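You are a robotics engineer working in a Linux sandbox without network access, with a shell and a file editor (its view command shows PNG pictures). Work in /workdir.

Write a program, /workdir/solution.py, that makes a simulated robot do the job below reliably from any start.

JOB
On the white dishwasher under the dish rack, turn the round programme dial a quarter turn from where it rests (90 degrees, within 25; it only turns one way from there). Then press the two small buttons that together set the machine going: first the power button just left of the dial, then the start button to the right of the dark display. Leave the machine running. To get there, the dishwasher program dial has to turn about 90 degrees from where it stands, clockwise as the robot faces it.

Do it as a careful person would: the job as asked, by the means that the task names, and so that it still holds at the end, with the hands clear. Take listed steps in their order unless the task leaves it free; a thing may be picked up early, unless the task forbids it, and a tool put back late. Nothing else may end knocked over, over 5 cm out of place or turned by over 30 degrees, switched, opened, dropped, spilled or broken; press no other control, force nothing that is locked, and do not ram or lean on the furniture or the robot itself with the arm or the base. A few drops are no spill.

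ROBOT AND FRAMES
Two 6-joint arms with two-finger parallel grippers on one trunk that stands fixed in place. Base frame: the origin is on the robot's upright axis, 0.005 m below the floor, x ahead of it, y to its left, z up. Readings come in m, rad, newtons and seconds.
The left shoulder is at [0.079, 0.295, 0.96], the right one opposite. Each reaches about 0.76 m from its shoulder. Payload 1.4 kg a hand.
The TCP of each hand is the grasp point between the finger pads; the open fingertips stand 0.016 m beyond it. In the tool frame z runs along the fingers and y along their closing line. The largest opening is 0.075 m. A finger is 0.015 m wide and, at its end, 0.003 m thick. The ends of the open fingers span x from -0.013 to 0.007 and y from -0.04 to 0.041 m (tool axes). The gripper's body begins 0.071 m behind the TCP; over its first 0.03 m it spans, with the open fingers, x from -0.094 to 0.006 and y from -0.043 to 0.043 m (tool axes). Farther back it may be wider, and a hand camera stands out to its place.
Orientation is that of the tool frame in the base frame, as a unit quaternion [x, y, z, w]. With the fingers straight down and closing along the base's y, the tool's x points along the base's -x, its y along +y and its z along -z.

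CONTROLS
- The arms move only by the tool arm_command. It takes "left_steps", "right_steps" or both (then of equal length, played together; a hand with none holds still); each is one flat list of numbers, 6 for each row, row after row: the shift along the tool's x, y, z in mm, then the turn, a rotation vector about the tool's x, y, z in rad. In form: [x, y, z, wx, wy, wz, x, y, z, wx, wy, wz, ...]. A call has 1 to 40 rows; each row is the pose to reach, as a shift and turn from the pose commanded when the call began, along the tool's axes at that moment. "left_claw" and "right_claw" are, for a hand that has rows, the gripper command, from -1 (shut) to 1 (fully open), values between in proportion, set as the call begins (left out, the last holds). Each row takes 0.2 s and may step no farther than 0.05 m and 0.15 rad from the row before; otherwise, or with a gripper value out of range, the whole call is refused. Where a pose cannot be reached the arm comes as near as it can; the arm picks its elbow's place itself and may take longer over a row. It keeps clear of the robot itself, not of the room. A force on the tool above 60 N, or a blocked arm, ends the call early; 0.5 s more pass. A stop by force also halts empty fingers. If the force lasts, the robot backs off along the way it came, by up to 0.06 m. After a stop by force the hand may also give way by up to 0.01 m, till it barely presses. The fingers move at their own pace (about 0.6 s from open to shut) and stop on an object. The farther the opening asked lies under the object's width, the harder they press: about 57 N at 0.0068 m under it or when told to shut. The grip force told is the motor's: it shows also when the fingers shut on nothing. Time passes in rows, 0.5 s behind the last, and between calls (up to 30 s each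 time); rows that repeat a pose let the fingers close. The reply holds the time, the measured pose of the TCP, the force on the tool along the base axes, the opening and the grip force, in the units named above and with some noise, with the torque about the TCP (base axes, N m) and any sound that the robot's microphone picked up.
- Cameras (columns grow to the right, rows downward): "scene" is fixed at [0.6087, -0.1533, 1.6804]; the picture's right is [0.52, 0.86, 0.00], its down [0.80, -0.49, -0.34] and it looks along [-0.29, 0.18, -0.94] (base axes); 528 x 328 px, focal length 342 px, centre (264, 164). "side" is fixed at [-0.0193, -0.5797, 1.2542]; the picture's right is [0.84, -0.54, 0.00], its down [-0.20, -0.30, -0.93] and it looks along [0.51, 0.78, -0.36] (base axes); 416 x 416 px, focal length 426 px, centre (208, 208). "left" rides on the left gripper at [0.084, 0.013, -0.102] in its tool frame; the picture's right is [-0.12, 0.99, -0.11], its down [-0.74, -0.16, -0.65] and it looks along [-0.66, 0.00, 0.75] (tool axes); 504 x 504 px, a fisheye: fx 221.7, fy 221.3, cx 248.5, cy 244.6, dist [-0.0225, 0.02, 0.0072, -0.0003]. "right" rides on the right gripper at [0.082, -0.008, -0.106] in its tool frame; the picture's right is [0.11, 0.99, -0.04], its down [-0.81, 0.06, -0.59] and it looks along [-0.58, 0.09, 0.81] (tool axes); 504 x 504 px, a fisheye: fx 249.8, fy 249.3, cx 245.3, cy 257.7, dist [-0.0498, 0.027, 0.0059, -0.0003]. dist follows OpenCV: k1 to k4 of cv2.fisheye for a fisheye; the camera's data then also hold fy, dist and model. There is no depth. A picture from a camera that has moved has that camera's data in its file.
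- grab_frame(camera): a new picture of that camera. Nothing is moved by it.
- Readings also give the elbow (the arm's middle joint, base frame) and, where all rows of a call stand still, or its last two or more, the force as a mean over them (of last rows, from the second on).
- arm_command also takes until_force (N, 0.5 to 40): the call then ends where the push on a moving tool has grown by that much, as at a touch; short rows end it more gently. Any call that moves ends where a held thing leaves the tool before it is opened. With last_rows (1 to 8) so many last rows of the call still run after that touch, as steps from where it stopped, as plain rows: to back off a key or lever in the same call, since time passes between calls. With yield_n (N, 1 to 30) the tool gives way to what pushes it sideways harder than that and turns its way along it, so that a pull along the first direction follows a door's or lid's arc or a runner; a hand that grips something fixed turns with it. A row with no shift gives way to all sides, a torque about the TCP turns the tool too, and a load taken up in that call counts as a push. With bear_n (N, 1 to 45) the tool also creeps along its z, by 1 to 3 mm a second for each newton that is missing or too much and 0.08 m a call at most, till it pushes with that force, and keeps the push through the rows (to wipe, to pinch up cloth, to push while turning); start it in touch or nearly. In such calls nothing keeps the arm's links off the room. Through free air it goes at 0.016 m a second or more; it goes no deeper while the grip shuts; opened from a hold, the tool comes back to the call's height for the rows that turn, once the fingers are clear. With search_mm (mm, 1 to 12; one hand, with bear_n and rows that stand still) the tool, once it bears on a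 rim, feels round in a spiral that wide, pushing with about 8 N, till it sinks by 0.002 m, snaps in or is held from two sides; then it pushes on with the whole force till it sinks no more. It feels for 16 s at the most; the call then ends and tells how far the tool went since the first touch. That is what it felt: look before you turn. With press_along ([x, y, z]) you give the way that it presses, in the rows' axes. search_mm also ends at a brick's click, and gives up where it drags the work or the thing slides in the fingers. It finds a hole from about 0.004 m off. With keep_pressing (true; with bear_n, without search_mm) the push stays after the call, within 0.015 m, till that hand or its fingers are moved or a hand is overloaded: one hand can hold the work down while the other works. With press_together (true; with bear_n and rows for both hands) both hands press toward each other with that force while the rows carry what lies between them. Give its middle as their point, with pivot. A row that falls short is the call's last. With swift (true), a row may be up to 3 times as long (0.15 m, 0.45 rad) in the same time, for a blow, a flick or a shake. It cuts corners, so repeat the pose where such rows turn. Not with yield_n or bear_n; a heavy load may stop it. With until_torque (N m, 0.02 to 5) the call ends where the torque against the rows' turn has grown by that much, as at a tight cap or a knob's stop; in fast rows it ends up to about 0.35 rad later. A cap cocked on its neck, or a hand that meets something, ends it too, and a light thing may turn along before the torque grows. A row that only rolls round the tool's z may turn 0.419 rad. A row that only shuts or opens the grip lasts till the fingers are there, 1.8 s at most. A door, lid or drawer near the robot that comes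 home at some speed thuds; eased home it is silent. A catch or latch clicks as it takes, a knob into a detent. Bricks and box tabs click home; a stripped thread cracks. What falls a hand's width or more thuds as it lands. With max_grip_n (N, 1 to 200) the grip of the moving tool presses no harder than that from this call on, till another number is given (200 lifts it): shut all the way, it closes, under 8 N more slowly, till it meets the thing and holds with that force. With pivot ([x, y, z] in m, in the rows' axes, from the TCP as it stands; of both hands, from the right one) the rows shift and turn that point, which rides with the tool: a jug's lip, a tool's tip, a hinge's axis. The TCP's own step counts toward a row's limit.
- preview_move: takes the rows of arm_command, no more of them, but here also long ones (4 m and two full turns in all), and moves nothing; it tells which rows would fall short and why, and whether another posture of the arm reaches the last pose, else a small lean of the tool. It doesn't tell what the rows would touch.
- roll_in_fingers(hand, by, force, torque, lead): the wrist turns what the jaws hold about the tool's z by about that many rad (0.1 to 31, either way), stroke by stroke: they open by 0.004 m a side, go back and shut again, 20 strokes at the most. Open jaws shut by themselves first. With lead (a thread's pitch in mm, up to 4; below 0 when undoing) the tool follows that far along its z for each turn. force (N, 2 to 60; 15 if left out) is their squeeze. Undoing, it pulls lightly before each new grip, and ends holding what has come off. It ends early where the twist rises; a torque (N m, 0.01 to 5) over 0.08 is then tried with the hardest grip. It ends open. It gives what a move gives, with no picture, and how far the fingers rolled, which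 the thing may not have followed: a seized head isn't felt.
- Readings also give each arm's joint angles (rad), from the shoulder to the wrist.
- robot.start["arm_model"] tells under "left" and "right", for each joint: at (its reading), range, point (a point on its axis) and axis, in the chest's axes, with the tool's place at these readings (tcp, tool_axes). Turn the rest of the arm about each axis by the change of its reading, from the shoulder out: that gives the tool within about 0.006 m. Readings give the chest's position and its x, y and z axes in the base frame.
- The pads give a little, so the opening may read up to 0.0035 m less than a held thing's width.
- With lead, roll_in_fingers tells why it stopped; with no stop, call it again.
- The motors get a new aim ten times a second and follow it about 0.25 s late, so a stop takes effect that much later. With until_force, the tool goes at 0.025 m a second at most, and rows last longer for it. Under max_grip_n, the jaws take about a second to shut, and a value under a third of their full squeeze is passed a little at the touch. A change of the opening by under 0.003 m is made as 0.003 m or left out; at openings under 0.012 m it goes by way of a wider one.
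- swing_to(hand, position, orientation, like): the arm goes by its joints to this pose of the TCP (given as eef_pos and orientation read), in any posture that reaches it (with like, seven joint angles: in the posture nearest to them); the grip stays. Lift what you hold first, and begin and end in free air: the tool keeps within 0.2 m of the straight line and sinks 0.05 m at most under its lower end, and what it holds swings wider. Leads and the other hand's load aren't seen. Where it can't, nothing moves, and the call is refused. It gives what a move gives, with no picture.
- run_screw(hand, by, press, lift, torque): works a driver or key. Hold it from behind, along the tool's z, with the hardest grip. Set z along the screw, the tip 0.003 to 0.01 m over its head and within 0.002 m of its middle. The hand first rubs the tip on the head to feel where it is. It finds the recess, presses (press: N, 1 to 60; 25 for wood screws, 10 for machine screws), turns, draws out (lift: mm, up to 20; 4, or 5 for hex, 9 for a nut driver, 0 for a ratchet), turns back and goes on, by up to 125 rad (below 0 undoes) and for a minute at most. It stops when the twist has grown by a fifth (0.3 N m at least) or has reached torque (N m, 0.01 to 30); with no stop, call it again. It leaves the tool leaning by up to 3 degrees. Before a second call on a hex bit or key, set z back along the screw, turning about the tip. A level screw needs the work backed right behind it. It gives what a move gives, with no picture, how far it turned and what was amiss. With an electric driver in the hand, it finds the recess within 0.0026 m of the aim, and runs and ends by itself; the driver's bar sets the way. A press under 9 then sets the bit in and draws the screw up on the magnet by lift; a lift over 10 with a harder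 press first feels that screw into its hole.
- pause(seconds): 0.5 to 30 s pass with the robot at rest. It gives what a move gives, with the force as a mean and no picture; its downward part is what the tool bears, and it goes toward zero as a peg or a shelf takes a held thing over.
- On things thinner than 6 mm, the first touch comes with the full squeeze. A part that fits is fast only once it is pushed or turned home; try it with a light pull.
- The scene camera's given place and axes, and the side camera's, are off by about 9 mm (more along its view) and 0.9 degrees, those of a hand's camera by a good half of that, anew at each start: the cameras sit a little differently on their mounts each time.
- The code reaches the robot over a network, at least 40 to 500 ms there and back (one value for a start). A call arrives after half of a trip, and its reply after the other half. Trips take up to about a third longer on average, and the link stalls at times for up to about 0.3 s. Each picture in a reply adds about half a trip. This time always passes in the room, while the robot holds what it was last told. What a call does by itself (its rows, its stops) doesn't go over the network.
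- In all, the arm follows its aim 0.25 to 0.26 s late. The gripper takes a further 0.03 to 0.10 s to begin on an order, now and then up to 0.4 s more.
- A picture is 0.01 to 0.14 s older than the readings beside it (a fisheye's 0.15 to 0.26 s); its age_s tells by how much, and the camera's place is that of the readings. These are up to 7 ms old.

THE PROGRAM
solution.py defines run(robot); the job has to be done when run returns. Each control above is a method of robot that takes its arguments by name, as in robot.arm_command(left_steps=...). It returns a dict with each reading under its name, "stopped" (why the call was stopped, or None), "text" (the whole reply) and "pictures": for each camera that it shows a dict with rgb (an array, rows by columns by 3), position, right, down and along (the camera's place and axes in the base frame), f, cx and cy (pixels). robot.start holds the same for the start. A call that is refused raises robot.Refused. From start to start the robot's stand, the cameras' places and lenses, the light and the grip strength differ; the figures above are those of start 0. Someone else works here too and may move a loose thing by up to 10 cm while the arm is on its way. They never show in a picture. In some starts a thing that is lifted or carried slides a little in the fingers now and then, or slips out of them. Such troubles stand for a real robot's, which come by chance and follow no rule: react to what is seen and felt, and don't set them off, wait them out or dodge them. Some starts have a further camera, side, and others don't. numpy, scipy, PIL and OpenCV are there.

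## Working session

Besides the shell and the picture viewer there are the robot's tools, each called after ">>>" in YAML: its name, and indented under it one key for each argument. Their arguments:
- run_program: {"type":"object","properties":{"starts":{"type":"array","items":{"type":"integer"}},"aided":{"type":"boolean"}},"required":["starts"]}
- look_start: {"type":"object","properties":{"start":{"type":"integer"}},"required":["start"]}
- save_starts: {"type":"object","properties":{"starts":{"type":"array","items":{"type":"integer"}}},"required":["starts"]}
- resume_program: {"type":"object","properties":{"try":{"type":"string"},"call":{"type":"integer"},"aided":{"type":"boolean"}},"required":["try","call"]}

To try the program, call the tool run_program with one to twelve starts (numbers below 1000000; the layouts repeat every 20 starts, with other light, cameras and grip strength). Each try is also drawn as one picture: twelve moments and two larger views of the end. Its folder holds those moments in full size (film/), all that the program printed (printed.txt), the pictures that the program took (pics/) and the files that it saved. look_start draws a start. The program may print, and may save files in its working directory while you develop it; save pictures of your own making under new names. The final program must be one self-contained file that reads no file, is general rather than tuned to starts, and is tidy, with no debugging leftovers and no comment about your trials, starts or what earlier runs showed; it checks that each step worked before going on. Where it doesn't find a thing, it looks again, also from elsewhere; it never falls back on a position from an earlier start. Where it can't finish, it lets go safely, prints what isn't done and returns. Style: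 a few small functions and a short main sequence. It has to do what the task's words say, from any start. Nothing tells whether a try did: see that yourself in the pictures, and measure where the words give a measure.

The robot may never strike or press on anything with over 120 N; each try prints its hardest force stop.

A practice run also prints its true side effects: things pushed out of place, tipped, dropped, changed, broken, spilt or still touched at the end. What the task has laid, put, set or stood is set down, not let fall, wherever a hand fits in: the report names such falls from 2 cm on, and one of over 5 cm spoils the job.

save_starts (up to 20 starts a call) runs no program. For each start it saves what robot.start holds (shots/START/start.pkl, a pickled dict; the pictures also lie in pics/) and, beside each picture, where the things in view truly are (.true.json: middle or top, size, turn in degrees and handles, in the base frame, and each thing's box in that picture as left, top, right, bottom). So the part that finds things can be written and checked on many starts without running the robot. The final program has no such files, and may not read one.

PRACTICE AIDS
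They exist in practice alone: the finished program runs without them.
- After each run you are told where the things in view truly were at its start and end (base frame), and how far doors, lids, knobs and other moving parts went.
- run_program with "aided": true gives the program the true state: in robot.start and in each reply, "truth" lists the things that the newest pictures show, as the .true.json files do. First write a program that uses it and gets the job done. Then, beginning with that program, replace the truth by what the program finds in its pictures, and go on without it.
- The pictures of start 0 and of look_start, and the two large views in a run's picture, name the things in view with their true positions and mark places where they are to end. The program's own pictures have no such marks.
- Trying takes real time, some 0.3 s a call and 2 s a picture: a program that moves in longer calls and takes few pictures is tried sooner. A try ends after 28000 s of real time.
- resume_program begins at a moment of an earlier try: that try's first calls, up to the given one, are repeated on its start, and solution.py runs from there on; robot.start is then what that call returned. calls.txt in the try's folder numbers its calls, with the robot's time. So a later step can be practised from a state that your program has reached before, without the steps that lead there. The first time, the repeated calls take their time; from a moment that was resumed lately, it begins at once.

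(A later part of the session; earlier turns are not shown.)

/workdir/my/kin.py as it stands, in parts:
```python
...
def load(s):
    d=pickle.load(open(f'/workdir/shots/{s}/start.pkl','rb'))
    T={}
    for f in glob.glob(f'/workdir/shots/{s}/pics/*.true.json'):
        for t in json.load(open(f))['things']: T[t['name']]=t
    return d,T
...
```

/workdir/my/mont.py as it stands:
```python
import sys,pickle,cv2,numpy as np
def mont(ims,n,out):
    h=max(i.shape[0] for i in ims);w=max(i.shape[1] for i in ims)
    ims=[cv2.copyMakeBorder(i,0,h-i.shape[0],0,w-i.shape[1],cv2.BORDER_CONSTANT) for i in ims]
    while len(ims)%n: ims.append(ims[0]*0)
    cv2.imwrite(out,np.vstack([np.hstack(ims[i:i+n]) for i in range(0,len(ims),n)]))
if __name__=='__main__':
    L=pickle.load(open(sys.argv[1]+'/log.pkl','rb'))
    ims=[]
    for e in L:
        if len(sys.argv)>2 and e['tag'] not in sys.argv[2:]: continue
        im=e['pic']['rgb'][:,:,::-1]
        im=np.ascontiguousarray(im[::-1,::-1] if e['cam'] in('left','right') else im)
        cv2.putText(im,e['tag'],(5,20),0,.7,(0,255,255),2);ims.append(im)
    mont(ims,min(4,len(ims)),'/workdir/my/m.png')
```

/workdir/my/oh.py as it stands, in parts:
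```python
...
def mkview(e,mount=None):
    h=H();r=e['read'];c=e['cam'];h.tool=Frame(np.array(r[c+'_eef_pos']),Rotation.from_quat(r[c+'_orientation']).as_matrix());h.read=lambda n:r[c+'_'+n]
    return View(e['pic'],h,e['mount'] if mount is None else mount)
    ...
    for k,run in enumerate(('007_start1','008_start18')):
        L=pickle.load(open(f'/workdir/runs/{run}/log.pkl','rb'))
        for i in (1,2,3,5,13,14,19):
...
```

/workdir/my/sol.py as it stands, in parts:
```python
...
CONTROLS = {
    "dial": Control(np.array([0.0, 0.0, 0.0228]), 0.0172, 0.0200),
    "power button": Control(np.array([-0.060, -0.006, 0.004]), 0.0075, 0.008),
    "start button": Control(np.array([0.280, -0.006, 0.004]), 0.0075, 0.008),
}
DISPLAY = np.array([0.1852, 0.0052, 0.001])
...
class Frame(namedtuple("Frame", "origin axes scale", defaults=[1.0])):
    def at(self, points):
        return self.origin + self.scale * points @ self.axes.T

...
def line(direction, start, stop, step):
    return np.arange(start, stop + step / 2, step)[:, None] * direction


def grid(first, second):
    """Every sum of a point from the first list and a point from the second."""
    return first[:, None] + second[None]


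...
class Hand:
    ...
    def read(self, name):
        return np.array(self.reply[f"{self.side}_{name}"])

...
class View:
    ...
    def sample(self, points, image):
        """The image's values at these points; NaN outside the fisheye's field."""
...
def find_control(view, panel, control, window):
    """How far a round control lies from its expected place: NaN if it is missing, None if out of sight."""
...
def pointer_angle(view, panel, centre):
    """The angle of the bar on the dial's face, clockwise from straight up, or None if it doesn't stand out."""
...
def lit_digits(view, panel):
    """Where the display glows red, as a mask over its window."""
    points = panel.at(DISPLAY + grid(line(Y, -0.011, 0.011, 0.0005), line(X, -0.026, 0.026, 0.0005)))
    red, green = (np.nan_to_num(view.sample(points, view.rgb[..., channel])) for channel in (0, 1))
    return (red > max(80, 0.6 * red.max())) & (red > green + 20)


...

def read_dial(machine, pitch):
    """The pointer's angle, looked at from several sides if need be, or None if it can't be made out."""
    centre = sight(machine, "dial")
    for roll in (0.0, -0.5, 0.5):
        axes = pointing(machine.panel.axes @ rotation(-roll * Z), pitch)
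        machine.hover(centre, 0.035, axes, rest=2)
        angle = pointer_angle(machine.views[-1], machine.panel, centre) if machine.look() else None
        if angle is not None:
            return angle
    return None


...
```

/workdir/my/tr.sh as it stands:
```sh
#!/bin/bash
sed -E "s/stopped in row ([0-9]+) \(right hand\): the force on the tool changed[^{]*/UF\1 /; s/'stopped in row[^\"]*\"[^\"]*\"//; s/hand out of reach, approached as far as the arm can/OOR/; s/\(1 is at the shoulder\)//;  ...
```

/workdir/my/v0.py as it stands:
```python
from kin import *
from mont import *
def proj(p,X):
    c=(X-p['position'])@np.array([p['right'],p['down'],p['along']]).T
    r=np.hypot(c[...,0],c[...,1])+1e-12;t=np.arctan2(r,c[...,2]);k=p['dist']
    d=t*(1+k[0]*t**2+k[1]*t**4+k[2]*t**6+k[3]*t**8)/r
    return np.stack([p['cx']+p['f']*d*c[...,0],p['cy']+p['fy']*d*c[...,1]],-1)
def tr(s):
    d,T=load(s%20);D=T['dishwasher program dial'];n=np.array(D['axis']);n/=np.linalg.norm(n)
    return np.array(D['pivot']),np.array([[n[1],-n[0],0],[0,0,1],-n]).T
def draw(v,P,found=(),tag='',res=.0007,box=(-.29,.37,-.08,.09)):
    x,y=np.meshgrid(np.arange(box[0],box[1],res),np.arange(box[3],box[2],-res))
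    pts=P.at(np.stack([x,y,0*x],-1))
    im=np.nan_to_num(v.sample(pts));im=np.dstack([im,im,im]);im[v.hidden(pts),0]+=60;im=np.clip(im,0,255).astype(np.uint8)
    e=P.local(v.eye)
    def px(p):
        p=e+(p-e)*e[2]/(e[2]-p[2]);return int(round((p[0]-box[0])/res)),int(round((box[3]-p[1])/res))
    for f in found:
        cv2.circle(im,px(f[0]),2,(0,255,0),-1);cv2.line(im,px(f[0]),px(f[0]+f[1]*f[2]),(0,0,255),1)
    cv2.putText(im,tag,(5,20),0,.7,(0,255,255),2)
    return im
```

>>> run_program:
  starts: [84,104,1004,72,92,58,78,20,22,23,39,21]

```text
start 84: the program ran to its end; ended at 104 s after 75 calls; force stops 0; side effects: none; picture: runs/015_start84/film.png
truly, at the start (base frame, m): dishwasher program dial middle [0.578, 0.177, 0.744], turned to 0.0 degrees (shut 0.0, open 240.0); dishwasher power button middle [0.544, 0.225, 0.738], slid to -0.0 (shut 0.0, open 0.002); red cup middle [0.636, 0.281, 0.921], turned -136.0 degrees; water glass middle [0.639, 0.383, 0.933], turned -136.0 degrees; water glass middle [0.705, 0.446, 0.933], turned -136.0 degrees
truly, at the end (base frame, m): dishwasher program dial middle [0.578, 0.177, 0.744], turned to 89.5 degrees (shut 0.0, open 240.0); dishwasher power button middle [0.544, 0.225, 0.738], slid to -0.0 (shut 0.0, open 0.002); dishwasher start button middle [0.768, -0.01, 0.738], slid to -0.0 (shut 0.0, open 0.002); red cup middle [0.636, 0.281, 0.921], turned -136.0 degrees; dishwasher door middle [0.636, 0.18, 0.449], turned to -0.0 degrees (shut 0.0, open 88.0); dish rack middle [0.757, 0.351, 0.922], turned -136.0 degrees; water glass middle [0.639, 0.383, 0.933], turned -136.0 degrees
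truly, parts that move: dishwasher program dial turns from 0 (shut) to 240 (open) degrees: 0 at the start, 0 to 89.5 on the way, 89.5 at the end; dishwasher power button slides from 0 (shut) to 2 (open) mm: -0 at the start, -0 to 1.9 on the way, -0 at the end; dishwasher start button slides from 0 (shut) to 2 (open) mm: -0 at the start, -0 to 1.9 on the way, -0 at the end; dishwasher door turns from 0 (shut) to 88 (open) degrees: -0 at the start, -0 to -0 on the way, -0 at the end
moves 54 pics 21 failed looks 0 clicks [('twist_dial', 36.4), ('creep', 60.3), ('creep', 91.7)] maxF 32 min share 0.88 right relines 0 creeps 25 OOR 0

start 104: the program ran to its end; ended at 122 s after 77 calls; force stops 0; side effects: none; picture: runs/015_start104/film.png
truly, at the start (base frame, m): dishwasher program dial middle [0.577, 0.177, 0.744], turned to 0.0 degrees (shut 0.0, open 240.0); dishwasher power button middle [0.544, 0.225, 0.738], slid to -0.0 (shut 0.0, open 0.002); dishwasher start button middle [0.768, -0.01, 0.738], slid to -0.0 (shut 0.0, open 0.002); red cup middle [0.635, 0.281, 0.921], turned -136.0 degrees; water glass middle [0.639, 0.384, 0.933], turned -136.0 degrees; water glass middle [0.705, 0.446, 0.933], turned -136.0 degrees
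truly, at the end (base frame, m): dishwasher program dial middle [0.577, 0.177, 0.744], turned to 89.2 degrees (shut 0.0, open 240.0); dishwasher power button middle [0.544, 0.225, 0.738], slid to -0.0 (shut 0.0, open 0.002); dishwasher start button middle [0.768, -0.01, 0.738], slid to -0.0 (shut 0.0, open 0.002); red cup middle [0.635, 0.281, 0.921], turned -136.0 degrees; dishwasher door middle [0.636, 0.18, 0.449], turned to -0.0 degrees (shut 0.0, open 88.0); dish rack middle [0.757, 0.351, 0.922], turned -136.0 degrees; water glass middle [0.639, 0.384, 0.933], turned -136.0 degrees
truly, parts that move: dishwasher program dial turns from 0 (shut) to 240 (open) degrees: 0 at the start, 0 to 89.2 on the way, 89.2 at the end; dishwasher power button slides from 0 (shut) to 2 (open) mm: -0 at the start, -0 to 1.9 on the way, -0 at the end; dishwasher start button slides from 0 (shut) to 2 (open) mm: -0 at the start, -0 to 1.9 on the way, -0 at the end; dishwasher door turns from 0 (shut) to 88 (open) degrees: -0 at the start, -0 to -0 on the way, -0 at the end
moves 56 pics 21 failed looks 0 clicks [('twist_dial', 39.7), ('creep', 67.5), ('creep', 108.3)] maxF 25 min share 0.79 right relines 0 creeps 27 OOR 0

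start 1004: the program ran to its end; ended at 99 s after 78 calls; force stops 0; side effects: none; picture: runs/015_start1004/film.png
truly, at the start (base frame, m): dishwasher program dial middle [0.578, 0.177, 0.744], turned to 0.0 degrees (shut 0.0, open 240.0); dishwasher power button middle [0.544, 0.225, 0.738], slid to -0.0 (shut 0.0, open 0.002); red cup middle [0.636, 0.281, 0.921], turned -136.0 degrees; water glass middle [0.639, 0.383, 0.933], turned -136.0 degrees; dish rack middle [0.757, 0.351, 0.922], turned -136.0 degrees; water glass middle [0.705, 0.446, 0.933], turned -136.0 degrees
truly, at the end (base frame, m): dishwasher program dial middle [0.578, 0.177, 0.744], turned to 87.9 degrees (shut 0.0, open 240.0); dishwasher power button middle [0.544, 0.225, 0.738], slid to -0.0 (shut 0.0, open 0.002); dishwasher start button middle [0.768, -0.01, 0.738], slid to -0.0 (shut 0.0, open 0.002); red cup middle [0.636, 0.281, 0.921], turned -136.0 degrees; dishwasher door middle [0.636, 0.18, 0.449], turned to -0.0 degrees (shut 0.0, open 88.0); dish rack middle [0.757, 0.351, 0.922], turned -136.0 degrees; water glass middle [0.639, 0.383, 0.933], turned -136.0 degrees
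truly, parts that move: dishwasher program dial turns from 0 (shut) to 240 (open) degrees: 0 at the start, 0 to 87.9 on the way, 87.9 at the end; dishwasher power button slides from 0 (shut) to 2 (open) mm: -0 at the start, -0 to 1.9 on the way, -0 at the end; dishwasher start button slides from 0 (shut) to 2 (open) mm: -0 at the start, -0 to 1.9 on the way, -0 at the end; dishwasher door turns from 0 (shut) to 88 (open) degrees: -0 at the start, -0 to -0 on the way, -0 at the end
moves 57 pics 21 failed looks 0 clicks [('twist_dial', 33.6), ('creep', 56.0), ('creep', 88.3)] maxF 27 min share 0.79 right relines 0 creeps 28 OOR 0

start 72: the program ran to its end; ended at 109 s after 75 calls; force stops 0; side effects: none; picture: runs/015_start72/film.png
truly, at the start (base frame, m): dishwasher program dial middle [0.507, 0.241, 0.718], turned to 0.0 degrees (shut 0.0, open 240.0); dishwasher power button middle [0.469, 0.282, 0.713], slid to -0.0 (shut 0.0, open 0.002); dishwasher start button middle [0.714, 0.085, 0.713], slid to -0.0 (shut 0.0, open 0.002); red cup middle [0.549, 0.348, 0.89], turned -129.0 degrees; water glass middle [0.539, 0.447, 0.901], turned -129.0 degrees; dish rack middle [0.657, 0.431, 0.891], turned -129.0 degrees; water glass middle [0.595, 0.516, 0.901], turned -129.0 degrees; water glass middle [0.65, 0.584, 0.901], turned -129.0 degrees; white crock middle [0.766, 0.463, 0.948], turned -13.0 degrees
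truly, at the end (base frame, m): dishwasher program dial middle [0.507, 0.241, 0.718], turned to 89.0 degrees (shut 0.0, open 240.0); dishwasher power button middle [0.469, 0.282, 0.713], slid to -0.0 (shut 0.0, open 0.002); dishwasher start button middle [0.714, 0.085, 0.713], slid to -0.0 (shut 0.0, open 0.002); red cup middle [0.549, 0.348, 0.89], turned -129.0 degrees; dishwasher door middle [0.563, 0.251, 0.432], turned to -0.0 degrees (shut 0.0, open 88.0); dish rack middle [0.657, 0.431, 0.891], turned -129.0 degrees; water glass middle [0.539, 0.447, 0.901], turned -129.0 degrees
truly, parts that move: dishwasher program dial turns from 0 (shut) to 240 (open) degrees: 0 at the start, 0 to 89 on the way, 89 at the end; dishwasher power button slides from 0 (shut) to 2 (open) mm: -0 at the start, -0 to 1.9 on the way, -0 at the end; dishwasher start button slides from 0 (shut) to 2 (open) mm: -0 at the start, -0 to 1.9 on the way, -0 at the end; dishwasher door turns from 0 (shut) to 88 (open) degrees: -0 at the start, -0 to -0 on the way, -0 at the end
moves 51 pics 24 failed looks 0 clicks [('twist_dial', 35.9), ('creep', 59.3), ('creep', 97.4)] maxF 28 min share 0.83 left relines 0 creeps 17 OOR 0

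start 92: the program ran to its end; ended at 109 s after 77 calls; force stops 0; side effects: none; picture: runs/015_start92/film.png
truly, at the start (base frame, m): dishwasher program dial middle [0.507, 0.241, 0.718], turned to 0.0 degrees (shut 0.0, open 240.0); dishwasher power button middle [0.469, 0.282, 0.713], slid to -0.0 (shut 0.0, open 0.002); dishwasher start button middle [0.714, 0.085, 0.713], slid to -0.0 (shut 0.0, open 0.002); red cup middle [0.549, 0.348, 0.89], turned -129.0 degrees; water glass middle [0.539, 0.447, 0.901], turned -129.0 degrees; dish rack middle [0.657, 0.431, 0.891], turned -129.0 degrees; water glass middle [0.594, 0.516, 0.901], turned -129.0 degrees; water glass middle [0.65, 0.584, 0.901], turned -129.0 degrees; white crock middle [0.766, 0.463, 0.948], turned -13.0 degrees
truly, at the end (base frame, m): dishwasher program dial middle [0.507, 0.241, 0.718], turned to 88.6 degrees (shut 0.0, open 240.0); dishwasher power button middle [0.469, 0.282, 0.713], slid to -0.0 (shut 0.0, open 0.002); dishwasher start button middle [0.714, 0.085, 0.713], slid to -0.0 (shut 0.0, open 0.002); red cup middle [0.549, 0.348, 0.89], turned -129.0 degrees; dishwasher door middle [0.563, 0.251, 0.432], turned to -0.0 degrees (shut 0.0, open 88.0); dish rack middle [0.657, 0.431, 0.891], turned -129.0 degrees; water glass middle [0.539, 0.447, 0.901], turned -129.0 degrees
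truly, parts that move: dishwasher program dial turns from 0 (shut) to 240 (open) degrees: 0 at the start, 0 to 88.6 on the way, 88.6 at the end; dishwasher power button slides from 0 (shut) to 2 (open) mm: -0 at the start, -0 to 1.9 on the way, -0 at the end; dishwasher start button slides from 0 (shut) to 2 (open) mm: -0 at the start, -0 to 1.9 on the way, -0 at the end; dishwasher door turns from 0 (shut) to 88 (open) degrees: -0 at the start, -0 to -0 on the way, -0 at the end
moves 51 pics 25 failed looks 0 clicks [('twist_dial', 35.1), ('creep', 57.6), ('creep', 94.6)] maxF 31 min share 0.91 left relines 0 creeps 17 OOR 0

start 58: the program ran to its end; ended at 101 s after 81 calls; force stops 0; side effects: none; picture: runs/015_start58/film.png
truly, at the start (base frame, m): dishwasher program dial middle [0.495, 0.247, 0.743], turned to 0.0 degrees (shut 0.0, open 240.0); dishwasher power button middle [0.455, 0.29, 0.737], slid to -0.0 (shut 0.0, open 0.002); dishwasher start button middle [0.712, 0.088, 0.737], slid to -0.0 (shut 0.0, open 0.002); water glass middle [0.527, 0.462, 0.933], turned -128.0 degrees; water glass middle [0.583, 0.534, 0.933], turned -128.0 degrees; red cup middle [0.538, 0.359, 0.921], turned -128.0 degrees; washing-up liquid middle [0.405, 0.945, 0.932], turned -58.0 degrees; water glass middle [0.64, 0.606, 0.933], turned -128.0 degrees; dish rack middle [0.649, 0.447, 0.922], turned -128.0 degrees; cold tap lever middle [0.34, 1.01, 0.928], turned to 0.0 degrees (shut 0.0, open 90.0)
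truly, at the end (base frame, m): dishwasher program dial middle [0.495, 0.247, 0.743], turned to 88.2 degrees (shut 0.0, open 240.0); dishwasher start button middle [0.712, 0.088, 0.737], slid to -0.0 (shut 0.0, open 0.002); red cup middle [0.538, 0.359, 0.921], turned -128.0 degrees; dishwasher door middle [0.553, 0.259, 0.445], turned to -0.0 degrees (shut 0.0, open 88.0); dish rack middle [0.649, 0.447, 0.922], turned -128.0 degrees; water glass middle [0.527, 0.462, 0.933], turned -128.0 degrees
truly, parts that move: dishwasher program dial turns from 0 (shut) to 240 (open) degrees: 0 at the start, 0 to 88.2 on the way, 88.2 at the end; dishwasher power button slides from 0 (shut) to 2 (open) mm: -0 at the start, -0 to 1.9 on the way, -0 at the end; dishwasher start button slides from 0 (shut) to 2 (open) mm: -0 at the start, -0 to 1.9 on the way, -0 at the end; cold tap lever turns from 0 (shut) to 90 (open) degrees: 0 at the start, 0 to 0 on the way, 0 at the end; dishwasher door turns from 0 (shut) to 88 (open) degrees: -0 at the start, -0 to 0.1 on the way, -0 at the end
moves 55 pics 25 failed looks 0 clicks [('twist_dial', 32.4), ('creep', 51.6), ('creep', 87.9)] maxF 23 min share 0.86 left relines 0 creeps 21 OOR 0

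start 78: the program ran to its end; ended at 123 s after 84 calls; force stops 0; side effects: none; picture: runs/015_start78/film.png
truly, at the start (base frame, m): dishwasher program dial middle [0.495, 0.247, 0.743], turned to 0.0 degrees (shut 0.0, open 240.0); dishwasher power button middle [0.455, 0.29, 0.737], slid to -0.0 (shut 0.0, open 0.002); red cup middle [0.538, 0.359, 0.921], turned -128.0 degrees; water glass middle [0.527, 0.462, 0.933], turned -128.0 degrees; water glass middle [0.583, 0.534, 0.933], turned -128.0 degrees; dish rack middle [0.649, 0.447, 0.922], turned -128.0 degrees; water glass middle [0.64, 0.606, 0.933], turned -128.0 degrees
truly, at the end (base frame, m): dishwasher program dial middle [0.495, 0.247, 0.743], turned to 87.9 degrees (shut 0.0, open 240.0); dishwasher start button middle [0.712, 0.088, 0.737], slid to -0.0 (shut 0.0, open 0.002); red cup middle [0.538, 0.359, 0.921], turned -128.0 degrees; dishwasher door middle [0.553, 0.259, 0.445], turned to -0.0 degrees (shut 0.0, open 88.0); dish rack middle [0.649, 0.447, 0.922], turned -128.0 degrees; water glass middle [0.527, 0.462, 0.933], turned -128.0 degrees
truly, parts that move: dishwasher program dial turns from 0 (shut) to 240 (open) degrees: 0 at the start, 0 to 87.9 on the way, 87.9 at the end; dishwasher power button slides from 0 (shut) to 2 (open) mm: -0 at the start, -0 to 1.9 on the way, -0 at the end; dishwasher start button slides from 0 (shut) to 2 (open) mm: -0 at the start, -0 to 1.7 on the way, -0 at the end; dishwasher door turns from 0 (shut) to 88 (open) degrees: -0 at the start, -0 to 0.1 on the way, -0 at the end
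moves 60 pics 24 failed looks 0 clicks [('twist_dial', 36.3), ('creep', 62.3), ('creep', 109.6)] maxF 27 min share 0.92 left relines 0 creeps 26 OOR 0

start 20: the program ran to its end; ended at 114 s after 85 calls; force stops 0; side effects: none; picture: runs/015_start20/film.png
truly, at the start (base frame, m): dishwasher program dial middle [0.477, 0.145, 0.842], turned to 0.0 degrees (shut 0.0, open 240.0); dishwasher power button middle [0.444, 0.201, 0.835], slid to -0.0 (shut 0.0, open 0.002); red cup middle [0.551, 0.257, 1.042], turned -141.0 degrees; water glass middle [0.564, 0.372, 1.055], turned -141.0 degrees; dish rack middle [0.694, 0.326, 1.042], turned -141.0 degrees; water glass middle [0.643, 0.437, 1.055], turned -141.0 degrees
truly, at the end (base frame, m): dishwasher program dial middle [0.477, 0.145, 0.842], turned to 90.2 degrees (shut 0.0, open 240.0); dishwasher power button middle [0.444, 0.201, 0.835], slid to -0.0 (shut 0.0, open 0.002); dishwasher start button middle [0.676, -0.082, 0.835], slid to -0.0 (shut 0.0, open 0.002); red cup middle [0.551, 0.257, 1.042], turned -141.0 degrees; water glass middle [0.564, 0.372, 1.055], turned -141.0 degrees; water glass middle [0.643, 0.437, 1.055], turned -141.0 degrees; dishwasher door middle [0.544, 0.144, 0.508], turned to -0.0 degrees (shut 0.0, open 88.0)
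truly, parts that move: dishwasher program dial turns from 0 (shut) to 240 (open) degrees: 0 at the start, 0 to 90.2 on the way, 90.2 at the end; dishwasher power button slides from 0 (shut) to 2 (open) mm: -0 at the start, -0 to 2.2 on the way, -0 at the end; dishwasher start button slides from 0 (shut) to 2 (open) mm: -0 at the start, -0 to 1.7 on the way, -0 at the end; dishwasher door turns from 0 (shut) to 88 (open) degrees: -0 at the start, -0 to -0 on the way, -0 at the end
moves 64 pics 21 failed looks 0 clicks [('twist_dial', 35.3), ('creep', 65.9), ('creep', 101.6)] maxF 25 min share 0.75 right relines 0 creeps 34 OOR 0

start 22: the program ran to its end; ended at 87 s after 72 calls; force stops 0; side effects: none; picture: runs/015_start22/film.png
truly, at the start (base frame, m): dishwasher program dial middle [0.543, 0.092, 0.728], turned to 0.0 degrees (shut 0.0, open 240.0); dishwasher power button middle [0.513, 0.139, 0.722], slid to -0.0 (shut 0.0, open 0.002); dishwasher start button middle [0.717, -0.1, 0.722], slid to -0.0 (shut 0.0, open 0.002); red cup middle [0.605, 0.189, 0.9], turned -140.0 degrees; water glass middle [0.614, 0.288, 0.911], turned -140.0 degrees; water glass middle [0.681, 0.345, 0.911], turned -140.0 degrees; dish rack middle [0.727, 0.251, 0.9], turned -140.0 degrees
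truly, at the end (base frame, m): dishwasher program dial middle [0.543, 0.092, 0.728], turned to 87.2 degrees (shut 0.0, open 240.0); dishwasher power button middle [0.513, 0.139, 0.722], slid to -0.0 (shut 0.0, open 0.002); dishwasher start button middle [0.717, -0.1, 0.722], slid to -0.0 (shut 0.0, open 0.002); red cup middle [0.605, 0.189, 0.9], turned -140.0 degrees; dishwasher door middle [0.6, 0.092, 0.441], turned to -0.0 degrees (shut 0.0, open 88.0); dish rack middle [0.727, 0.251, 0.9], turned -140.0 degrees; water glass middle [0.614, 0.288, 0.911], turned -140.0 degrees
truly, parts that move: dishwasher program dial turns from 0 (shut) to 240 (open) degrees: 0 at the start, 0 to 87.2 on the way, 87.2 at the end; dishwasher power button slides from 0 (shut) to 2 (open) mm: -0 at the start, -0 to 1.9 on the way, -0 at the end; dishwasher start button slides from 0 (shut) to 2 (open) mm: -0 at the start, -0 to 1.9 on the way, -0 at the end; dishwasher door turns from 0 (shut) to 88 (open) degrees: -0 at the start, -0 to -0 on the way, -0 at the end
moves 49 pics 22 failed looks 0 clicks [('twist_dial', 32.6), ('creep', 52.6), ('creep', 75.1)] maxF 30 min share 0.86 right relines 0 creeps 20 OOR 0

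start 23: the program ran to its end; ended at 90 s after 75 calls; force stops 0; side effects: none; picture: runs/015_start23/film.png
truly, at the start (base frame, m): dishwasher program dial middle [0.535, 0.066, 0.741], turned to 0.0 degrees (shut 0.0, open 240.0); dishwasher power button middle [0.507, 0.116, 0.736], slid to -0.0 (shut 0.0, open 0.002); dishwasher start button middle [0.709, -0.14, 0.736], slid to -0.0 (shut 0.0, open 0.002); red cup middle [0.603, 0.164, 0.919], turned -142.0 degrees; water glass middle [0.616, 0.266, 0.931], turned -142.0 degrees; water glass middle [0.688, 0.323, 0.931], turned -142.0 degrees; dish rack middle [0.732, 0.223, 0.92], turned -142.0 degrees
truly, at the end (base frame, m): dishwasher program dial middle [0.535, 0.066, 0.741], turned to 88.4 degrees (shut 0.0, open 240.0); dishwasher power button middle [0.507, 0.116, 0.736], slid to -0.0 (shut 0.0, open 0.002); dishwasher start button middle [0.709, -0.14, 0.736], slid to -0.0 (shut 0.0, open 0.002); red cup middle [0.603, 0.164, 0.919], turned -142.0 degrees; dishwasher door middle [0.594, 0.063, 0.444], turned to -0.0 degrees (shut 0.0, open 88.0); water glass middle [0.616, 0.266, 0.931], turned -142.0 degrees; dish rack middle [0.732, 0.223, 0.92], turned -142.0 degrees
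truly, parts that move: dishwasher program dial turns from 0 (shut) to 240 (open) degrees: 0 at the start, 0 to 88.4 on the way, 88.4 at the end; dishwasher power button slides from 0 (shut) to 2 (open) mm: -0 at the start, -0 to 1.9 on the way, -0 at the end; dishwasher start button slides from 0 (shut) to 2 (open) mm: -0 at the start, -0 to 1.9 on the way, -0 at the end; dishwasher door turns from 0 (shut) to 88 (open) degrees: -0 at the start, -0 to -0 on the way, -0 at the end
moves 52 pics 22 failed looks 0 clicks [('twist_dial', 33.1), ('creep', 54.7), ('creep', 77.7)] maxF 17 min share 0.92 right relines 0 creeps 23 OOR 0

start 39: the program ran to its end; ended at 94 s after 79 calls; force stops 0; side effects: none; picture: runs/015_start39/film.png
truly, at the start (base frame, m): dishwasher program dial middle [0.509, 0.116, 0.753], turned to 0.0 degrees (shut 0.0, open 240.0); dishwasher power button middle [0.479, 0.166, 0.747], slid to -0.0 (shut 0.0, open 0.002); red cup middle [0.574, 0.215, 0.93], turned -141.0 degrees; water glass middle [0.585, 0.318, 0.942], turned -141.0 degrees; dish rack middle [0.701, 0.277, 0.931], turned -141.0 degrees; water glass middle [0.656, 0.375, 0.942], turned -141.0 degrees; water glass middle [0.726, 0.433, 0.942], turned -141.0 degrees
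truly, at the end (base frame, m): dishwasher program dial middle [0.509, 0.116, 0.753], turned to 87.6 degrees (shut 0.0, open 240.0); dishwasher power button middle [0.479, 0.166, 0.747], slid to -0.0 (shut 0.0, open 0.002); dishwasher start button middle [0.686, -0.085, 0.747], slid to -0.0 (shut 0.0, open 0.002); red cup middle [0.574, 0.215, 0.93], turned -141.0 degrees; water glass middle [0.585, 0.318, 0.942], turned -141.0 degrees; dishwasher door middle [0.568, 0.115, 0.457], turned to -0.0 degrees (shut 0.0, open 88.0); dish rack middle [0.701, 0.277, 0.931], turned -141.0 degrees
truly, parts that move: dishwasher program dial turns from 0 (shut) to 240 (open) degrees: 0 at the start, 0 to 87.6 on the way, 87.6 at the end; dishwasher power button slides from 0 (shut) to 2 (open) mm: -0 at the start, -0 to 1.9 on the way, -0 at the end; dishwasher start button slides from 0 (shut) to 2 (open) mm: -0 at the start, -0 to 1.9 on the way, -0 at the end; dishwasher door turns from 0 (shut) to 88 (open) degrees: -0 at the start, -0 to 0.1 on the way, -0 at the end
moves 55 pics 24 failed looks 0 clicks [('twist_dial', 39.6), ('creep', 60.6), ('creep', 84.4)] maxF 18 min share 0.86 right relines 1 creeps 22 OOR 0

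start 21: the program ran to its end; ended at 101 s after 77 calls; force stops 0; side effects: none; picture: runs/015_start21/film.png
truly, at the start (base frame, m): dishwasher program dial middle [0.511, 0.187, 0.844], turned to 0.0 degrees (shut 0.0, open 240.0); dishwasher power button middle [0.477, 0.242, 0.838], slid to -0.0 (shut 0.0, open 0.002); dishwasher start button middle [0.713, -0.037, 0.838], slid to -0.0 (shut 0.0, open 0.002); water glass middle [0.595, 0.415, 1.057], turned -140.0 degrees; water glass middle [0.673, 0.481, 1.057], turned -140.0 degrees; red cup middle [0.583, 0.3, 1.044], turned -140.0 degrees
truly, at the end (base frame, m): dishwasher program dial middle [0.511, 0.187, 0.844], turned to 88.3 degrees (shut 0.0, open 240.0); dishwasher power button middle [0.477, 0.242, 0.838], slid to -0.0 (shut 0.0, open 0.002); dishwasher start button middle [0.713, -0.037, 0.838], slid to -0.0 (shut 0.0, open 0.002); red cup middle [0.583, 0.3, 1.044], turned -140.0 degrees; water glass middle [0.595, 0.415, 1.057], turned -140.0 degrees; dishwasher door middle [0.577, 0.186, 0.511], turned to -0.0 degrees (shut 0.0, open 88.0)
truly, parts that move: dishwasher program dial turns from 0 (shut) to 240 (open) degrees: 0 at the start, 0 to 88.3 on the way, 88.3 at the end; dishwasher power button slides from 0 (shut) to 2 (open) mm: -0 at the start, -0 to 2.2 on the way, -0 at the end; dishwasher start button slides from 0 (shut) to 2 (open) mm: -0 at the start, -0 to 2.2 on the way, -0 at the end; dishwasher door turns from 0 (shut) to 88 (open) degrees: -0 at the start, -0 to -0 on the way, -0 at the end
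moves 54 pics 22 failed looks 0 clicks [('twist_dial', 36.8), ('creep', 61.4), ('creep', 87.8)] maxF 21 min share 0.95 right relines 0 creeps 25 OOR 0
```

```bash
cd /workdir/my; python3 - <<'EOF'
import glob,pickle,cv2,re
from sol import *
from oh import mkview
from mont import mont
ims=[]
for run in sorted(glob.glob('../runs/015_*')):
    L=pickle.load(open(run+'/log.pkl','rb'));o=[];row=[]
    for e in L:
        if 'counts' in e.get('where',''):
            if e.get('panel'):
                P=Frame(*e['panel']);mo=e['mount'];first=lit_digits(mkview(e),P);o.append('|');row=[e]
            else:
                o.append(round(float(ndimage.binary_opening(first^lit_digits(mkview(e,mo),P),np.ones((3,3))).mean()),4))
    t=open(run+'/trace.txt').read()
    print(run[8:],*o,'ptr',[x if x=='None' else round(np.degrees(float(x))) for x in re.findall(r'pointer_angle (\S+)',t)],re.findall(r'look \d+ True sh 0.7\S+',t))
    pts=P.at(DISPLAY+grid(line(-Y,-.025,.025,.0005),line(X,-.05,.05,.0005)))
    im=np.vstack([np.dstack([np.nan_to_num(mkview(e,mo).sample(pts,mkview(e,mo).rgb[...,c])) for c in (2,1,0)]).astype(np.uint8) for e in (row[0],L[-1])])
    cv2.putText(im,run[12:],(3,12),0,.45,(0,255,255),1);ims.append(im)
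mont(ims,6,'m.png')
EOF
./tr.sh ../runs/015_start20 | grep -E "creep|look 1[0-9]|mount" | sed 's/press\///g' | cut -c1-125
```

```text
015_start1004 | 0.0834 ptr [358, 86] ['look 15 True sh 0.79/30']
015_start104 | 0.105 ptr [358, 84] ['look 15 True sh 0.79/32']
015_start20 | 0.1092 ptr [0, 84] ['look 18 True sh 0.75/31']
015_start21 | 0.0 0.1113 ptr [358, 82] []
015_start22 | 0.0 0.0997 ptr [4, 80] []
015_start23 | 0.0 0.1113 ptr [0, 84] []
015_start39 | 0.0874 ptr [358, 88] []
015_start58 | 0.0 0.1151 ptr [358, 84] []
015_start72 | 0.1185 ptr [4, 84] []
015_start78 | 0.1168 ptr [0, 88] []
015_start84 | 0.1096 ptr [4, 88] []
015_start92 | 0.0 0.112 ptr [0, 86] []
 == find_mount_error [ 0.0031 0.0052 -0.0058]
 == find_mount_error [ 0.0029 0.0051 -0.0058]
 == find_mount_error [ 0.0027 0.005 -0.0056]
 look 10 True sh 1.00/1 0.3s at [-60.1 2.2 68. ] s 1.086 [10, 6, 0]
 look 11 True sh 1.00/1 0.2s at [-67.7 1.6 41.3] s 1.086 [11, 7, 0]
 look 12 True sh 0.93/1 0.2s at [-64.5 -7.2 25.7] s 1.086 [12, 7, 0]
 look 13 True sh 1.00/1 0.2s at [-65.5 -2.7 14.8] s 1.086 [13, 7, 0]
 54.4 creep cmd [ 0.1 -1.5 -1.1] err [ 0.7 -1. -0.1] at [-64.6 -5.3 13.6] F [0.7 2.7 4.8] w 0.0 j [ 1.8 -0.88] 
 55.3 creep cmd [-0.4 0. -1.1] err [ 0. -0.6 -0.3] at [-65. -5.8 12.2] F [0.7 2.6 4.2] w 0.0 j [ 1.8 -0.87] 
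 56.3 creep cmd [-0.2 0.4 -1.1] err [ 0.2 -0.1 -0.8] at [-64.9 -5.5 10.2] F [-0.5 3.3 0.6] w 0.0 j [ 1.79 -0.87] 
 57.3 creep cmd [-0.2 0.2 -1.1] err [-0.8 -0.4 1.1] at [-66. -5.8 10.2] F [1.8 3.2 7.3] w 0.0 j [ 1.79 -0.87] 
 58.3 creep cmd [ 0.5 0.3 -1.1] err [ 0.2 0.7 -0.7] at [-65.2 -4.7 8.4] F [-0.4 0.4 0.6] w 0.0 j [ 1.78 -0.87] 
 59.2 creep cmd [-0. -0.3 -1.1] err [ 0.4 -0.3 0.7] at [-64.9 -5.3 8. ] F [-0.1 3.3 4.1] w 0.0 j [ 1.78 -0.87] 
 60.2 creep cmd [-0.2 0. -1.1] err [ 0. -0.2 0.6] at [-65. -5.5 7.4] F [1.1 3.9 7.2] w 0.0 j [ 1.77 -0.86] 
 61.1 creep cmd [-0.2 0.2 -1.1] err [ 0.3 -0.5 1. ] at [-64.9 -5.8 7.3] F [1.6 6.1 9.9] w 0.0 j [ 1.77 -0.86] 
 62.1 creep cmd [-0.2 0.3 -1.1] err [ 0.1 -0.3 1.1] at [-65. -5.7 7.3] F [ 2.6 4.6 11. ] w 0.0 j [ 1.77 -0.86] 
 63.0 creep cmd [-0.1 0.3 -1.1] err [ 0.1 -0.3 0.7] at [-65. -5.8 6.9] F [ 2.2 5.3 11.8] w 0.0 j [ 1.76 -0.85] 
 64.0 creep cmd [-0.2 0.3 -1.1] err [ 0.2 -0.3 1.1] at [-65. -5.8 6.9] F [ 1.8 5.6 11.2] w 0.0 j [ 1.76 -0.85] 
 64.9 creep cmd [-0.2 0.3 -1.1] err [ 0.3 -0.6 0.5] at [-64.8 -5.9 6.2] F [ 2.2 5.7 14. ] w 0.0 j [ 1.76 -0.86] 
 65.9 creep cmd [-0.3 0.4 -1.1] err [ 0.2 -0.5 0.9] at [-64.9 -6. 6. ] F [ 2.1 6.2 14.5] w 0.0 j [ 1.76 -0.86] {'heard': 'cli
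 66.9 creep cmd [-0.2 0.5 -1.1] err [ 0.2 -0.4 0.6] at [-64.9 -5.9 5.5] F [ 2.5 7.6 17.9] w 0.0 j [ 1.76 -0.86] 
 67.8 creep cmd [-0.2 0.4 -1.1] err [ 0.3 -0.3 0.6] at [-64.9 -5.8 5. ] F [ 2.2 7.5 19.2] w 0.0 j [ 1.76 -0.86] 
 68.8 creep cmd [-0.2 0.4 -1.1] err [ 0.3 -0.3 0.6] at [-64.8 -5.8 4.5] F [ 2.5 8.3 22.3] w 0.0 j [ 1.75 -0.85] 
 69.9 creep cmd [-0.3 0.3 -1.1] err [ 0.2 -0.4 0.9] at [-64.9 -5.8 4.3] F [ 1.1 7.6 18.7] w 0.0 j [ 1.75 -0.84] 
 look 14 True sh 1.00/1 0.2s at [169.7 29.4 79.4] s 1.086 [14, 7, 1]
 look 15 True sh 0.81/1 0.2s at [292.4 6.6 56. ] s 1.086 [14, 7, 2]
 look 16 True sh 1.00/1 0.2s at [298.2 1.1 40.9] s 1.086 [14, 7, 3]
 look 17 True sh 0.86/1 0.3s at [304.1 -3.2 28.2] s 1.086 [14, 7, 3]
 look 18 True sh 0.75/31 3.2s at [304.8 -3.9 13. ] s 1.086 [14, 7, 3]
 90.2 creep cmd [-0.7 -0.1 -1.2] err [0.2 0.6 0.3] at [304.3 -3.5 12.1] F [0.6 0.3 0.7] w 0.0 j [ 1.71 -0.84] 
 91.2 creep cmd [-0.4 -0.4 -1.2] err [-0.2 -0.6 0.6] at [303.7 -4.5 11.5] F [-1.6 1.7 4.7] w 0.0 j [ 1.71 -0.84] 
 92.1 creep cmd [-0.1 0.2 -1.2] err [0.6 0.4 0. ] at [304.3 -3.9 10.3] F [-2.2 2.3 6.8] w 0.0 j [ 1.7 -0.83] 
 93.1 creep cmd [-0.4 -0.1 -1.2] err [-0.1 -0.1 -0.9] at [303.8 -4.2 8.1] F [-1.9 1.7 5.1] w 0.0 j [ 1.69 -0.83] 
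 94.0 creep cmd [-0.1 0. -1.2] err [ 0.5 -0.1 0.3] at [304.2 -4.3 7.2] F [-0.3 0.3 0.5] w 0.0 j [ 1.69 -0.83] 
 95.0 creep cmd [-0.3 0.1 -1.2] err [-0.6 -0.5 0.5] at [303.3 -4.8 6.4] F [-2. 2.3 4.3] w 0.0 j [ 1.68 -0.82] 
 95.9 creep cmd [ 0.2 0.4 -1.2] err [-0.1 -0.4 0.8] at [303.4 -4.8 6. ] F [-2.5 3. 7.8] w 0.0 j [ 1.68 -0.82] 
 96.9 creep cmd [ 0.1 0.4 -1.2] err [-0.2 -0.5 1.2] at [303.4 -4.9 5.9] F [-2.6 3.9 7. ] w 0.0 j [ 1.68 -0.82] 
 97.8 creep cmd [ 0.2 0.5 -1.2] err [-0.2 -0.5 1.1] at [303.3 -4.9 5.8] F [-3.2 3.2 8.8] w 0.0 j [ 1.68 -0.82] 
 98.8 creep cmd [ 0.2 0.5 -1.2] err [-0. -0.4 1.2] at [303.5 -4.8 5.8] F [-3.5 4.8 10.5] w 0.0 j [ 1.68 -0.82] 
 99.7 creep cmd [ 0.1 0.4 -1.2] err [-0.1 -0.6 0.9] at [303.5 -5. 5.5] F [-5. 6.5 13.7] w 0.0 j [ 1.68 -0.82] 
100.7 creep cmd [ 0.1 0.5 -1.2] err [-0.1 -0.5 0.9] at [303.5 -5.1 5.1] F [-5.8 6.2 15.1] w 0.0 j [ 1.67 -0.81] 
101.6 creep cmd [ 0.1 0.6 -1.2] err [ 0. -0.8 0.8] at [303.6 -5.2 4.7] F [-6.5 6.6 17.7] w 0.0 j [ 1.67 -0.82] {'heard': 'cli
102.6 creep cmd [ 0. 0.7 -1.2] err [-0.1 -0.7 0.9] at [303.5 -5.2 4.4] F [-6.3 6.9 19.5] w 0.0 j [ 1.67 -0.81] 
103.6 creep cmd [ 0.1 0.7 -1.2] err [ 0. -0.7 0.9] at [303.6 -5.3 4.1] F [-7.3 7.4 22.6] w 0.0 j [ 1.67 -0.81] 
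104.5 creep cmd [ 0. 0.7 -1.2] err [-0.1 -0.8 0.6] at [303.5 -5.5 3.5] F [-6.4 9.1 22.1] w 0.0 j [ 1.66 -0.8 ] 
105.5 creep cmd [ 0.1 0.8 -1.2] err [-0.1 -0.7 1.2] at [303.5 -5.4 3.5] F [-7.4 8.3 21.9] w 0.0 j [ 1.66 -0.8 ] 
 look 19 True sh 1.00/1 0.2s at [175.2 50. 140.7] s 1.086 [15, 7, 4]
```

View /workdir/my/m.png

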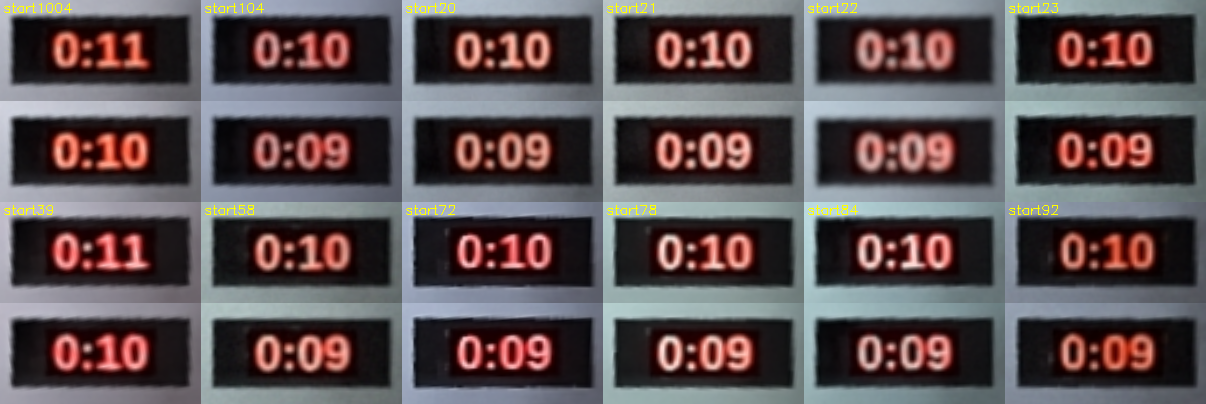

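```bash
cd /workdir/my; cat > ptr.py <<'EOF'
import glob,pickle,cv2,re
from sol import *
from oh import mkview
from mont import mont
D=[]
for run in sorted(glob.glob('../runs/01[235]_*')):
    L=pickle.load(open(run+'/log.pkl','rb'));S=[];k=0
    for e in L:
        if not e.get('panel'):continue
        v=mkview(e);P=Frame(*e['panel']);sh=find_control(v,P,CONTROLS['dial'],.005)
        if sh is not None and np.isfinite(sh).all():S.append(CONTROLS['dial'].face+sh)
        if 'read_dial' in e['where']:
            D.append((run[8:],k,e,np.median([CONTROLS['dial'].face]+S,axis=0),S[-1]));k+=1
            if k==2:break
pickle.dump(D,open('ptr.pkl','wb'))
ims=[]
for run,k,e,c,last in D:
    v=mkview(e);P=Frame(*e['panel'])
    f=lambda a:None if a is None else round((np.degrees(a)+90)%360-90)
    print(run,k,f(pointer_angle(v,P,c)),f(pointer_angle(v,P,last)),(1000*c).round(1),(1000*last).round(1))
    if run[:3]=='015':
        g=v.sample(P.at(c+grid(line(-Y,-.022,.022,.0002),line(X,-.022,.022,.0002))),v.grey);m=np.median(g[80:140,80:140])
        im=cv2.cvtColor(np.clip(128+(g/m-1)*500,0,255).astype(np.uint8),cv2.COLOR_GRAY2BGR)
        cv2.circle(im,(110,110),86,(0,255,0),1);cv2.circle(im,(110,110),2,(0,255,0),-1);cv2.putText(im,run[4:],(3,12),0,.45,(0,0,255),1);ims.append(im)
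mont(ims,8,'m.png')
EOF
python3 ptr.py
```

```text
012_start12 0 4 4 [-0.2 -0.2 22.8] [-0.2 -0.2 22.8]
012_start12 1 82 82 [-0.2 -0.8 22.8] [ 0.4 -0.8 22.8]
012_start18 0 -2 0 [ 0.2 -0.5 22.8] [-0.2 -0.8 22.8]
012_start18 1 86 84 [ 0.2 -0.5 22.8] [ 0.4 -0.8 22.8]
012_start52 0 0 2 [ 0.2 -0.2 22.8] [-0.2 -0.2 22.8]
012_start52 1 84 82 [ 0.4 -0.2 22.8] [ 0.4 -0.8 22.8]
012_start6 0 0 0 [-0.2 -0.5 22.8] [-0.2 -0.8 22.8]
012_start6 1 82 82 [-0.2 -0.8 22.8] [-0.2 -0.8 22.8]
012_start64 0 0 -2 [ 0.2 -0.2 22.8] [ 0.4 -0.2 22.8]
012_start64 1 84 84 [ 0.2 -0.2 22.8] [ 0.4 -0.2 22.8]
012_start9 0 2 2 [ 0.4 -0.8 22.8] [ 0.4 -0.8 22.8]
012_start9 1 84 84 [ 0.2 -0.8 22.8] [ 0.4 -0.8 22.8]
013_start10 0 -2 0 [ 0.2 -0.5 22.8] [-0.2 -0.8 22.8]
013_start10 1 86 86 [-0.2 -0.5 22.8] [-0.2 -0.2 22.8]
013_start13 0 0 -2 [ 0.2 -0.8 22.8] [ 0.4 -0.8 22.8]
013_start13 1 82 82 [-0.2 -0.8 22.8] [-0.2 -0.8 22.8]
013_start14 0 0 0 [-0.2 -0.5 22.8] [-0.2 -0.8 22.8]
013_start14 1 88 86 [-0.2 -0.5 22.8] [ 0.4 -0.8 22.8]
013_start15 0 2 2 [-0.1 -0.2 22.8] [-0.2 -0.2 22.8]
013_start15 1 86 82 [-0.2 -0.2 22.8] [-0.2 -0.8 22.8]
013_start16 0 0 2 [ 0.  -0.8 22.8] [-0.2 -0.2 22.8]
013_start16 1 84 84 [-0.2 -0.8 22.8] [-0.2 -0.8 22.8]
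013_start17 0 None None [-0.2 -0.2 22.8] [-0.2 -0.8 22.8]
013_start17 1 -2 -2 [-0.2 -0.2 22.8] [-0.2 -0.8 22.8]
013_start25 0 2 4 [ 0.2 -0.8 22.8] [-0.2 -0.2 22.8]
013_start25 1 82 84 [-0.2 -0.8 22.8] [-0.2 -0.2 22.8]
013_start27 0 -2 0 [ 0.2 -0.8 22.8] [-0.2 -0.8 22.8]
013_start27 1 84 84 [-0.1 -0.8 22.8] [ 0.4 -0.8 22.8]
013_start31 0 0 0 [-0.2 -0.2 22.8] [-0.2 -0.8 22.8]
013_start31 1 88 88 [-0.2 -0.8 22.8] [-0.2 -0.8 22.8]
013_start8 0 0 -2 [ 0.2 -0.5 22.8] [ 0.4 -0.8 22.8]
013_start8 1 84 84 [ 0.  -0.8 22.8] [ 0.4 -0.8 22.8]
015_start1004 0 -2 -2 [ 0.4 -0.2 22.8] [ 0.4 -0.2 22.8]
015_start1004 1 86 82 [ 0.4 -0.2 22.8] [-0.2 -0.8 22.8]
015_start104 0 -2 2 [ 0.4 -0.5 22.8] [-0.2 -0.8 22.8]
015_start104 1 84 84 [ 0.2 -0.8 22.8] [-0.2 -0.8 22.8]
015_start20 0 0 0 [ 0.4 -0.8 22.8] [ 0.4 -0.8 22.8]
015_start20 1 84 84 [ 0.2 -0.8 22.8] [-0.2 -0.8 22.8]
015_start21 0 0 2 [ 0.2 -0.8 22.8] [-0.2 -0.8 22.8]
015_start21 1 82 82 [-0.1 -0.8 22.8] [-0.2 -0.8 22.8]
015_start22 0 4 2 [-0.1 -0.5 22.8] [ 0.4 -0.2 22.8]
015_start22 1 80 80 [-0.2 -0.8 22.8] [ 1.  -0.8 22.8]
015_start23 0 0 0 [-0.1 -0.2 22.8] [-0.2 -0.2 22.8]
015_start23 1 84 84 [-0.2 -0.2 22.8] [-0.2 -0.2 22.8]
015_start39 0 0 0 [ 0.  -0.2 22.8] [-0.2 -0.2 22.8]
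015_start39 1 88 84 [-0.2 -0.2 22.8] [ 0.4 -0.8 22.8]
015_start58 0 -2 2 [ 0.4 -0.5 22.8] [-0.2 -0.2 22.8]
015_start58 1 86 86 [ 0.4 -0.5 22.8] [ 0.4 -0.2 22.8]
015_start72 0 4 4 [-0.1 -0.8 22.8] [-0.2 -0.8 22.8]
015_start72 1 84 84 [-0.2 -0.8 22.8] [ 0.4 -0.8 22.8]
015_start78 0 0 -2 [-0.1 -0.2 22.8] [ 0.4 -0.2 22.8]
015_start78 1 88 84 [-0.2 -0.2 22.8] [-0.2 -0.8 22.8]
015_start84 0 2 0 [-0.1 -0.2 22.8] [ 0.4 -0.2 22.8]
015_start84 1 88 86 [-0.2 -0.2 22.8] [ 0.4 -0.8 22.8]
015_start92 0 0 0 [-0.2 -0.5 22.8] [-0.2 -0.2 22.8]
015_start92 1 86 84 [-0.2 -0.8 22.8] [ 0.4 -0.8 22.8]
```

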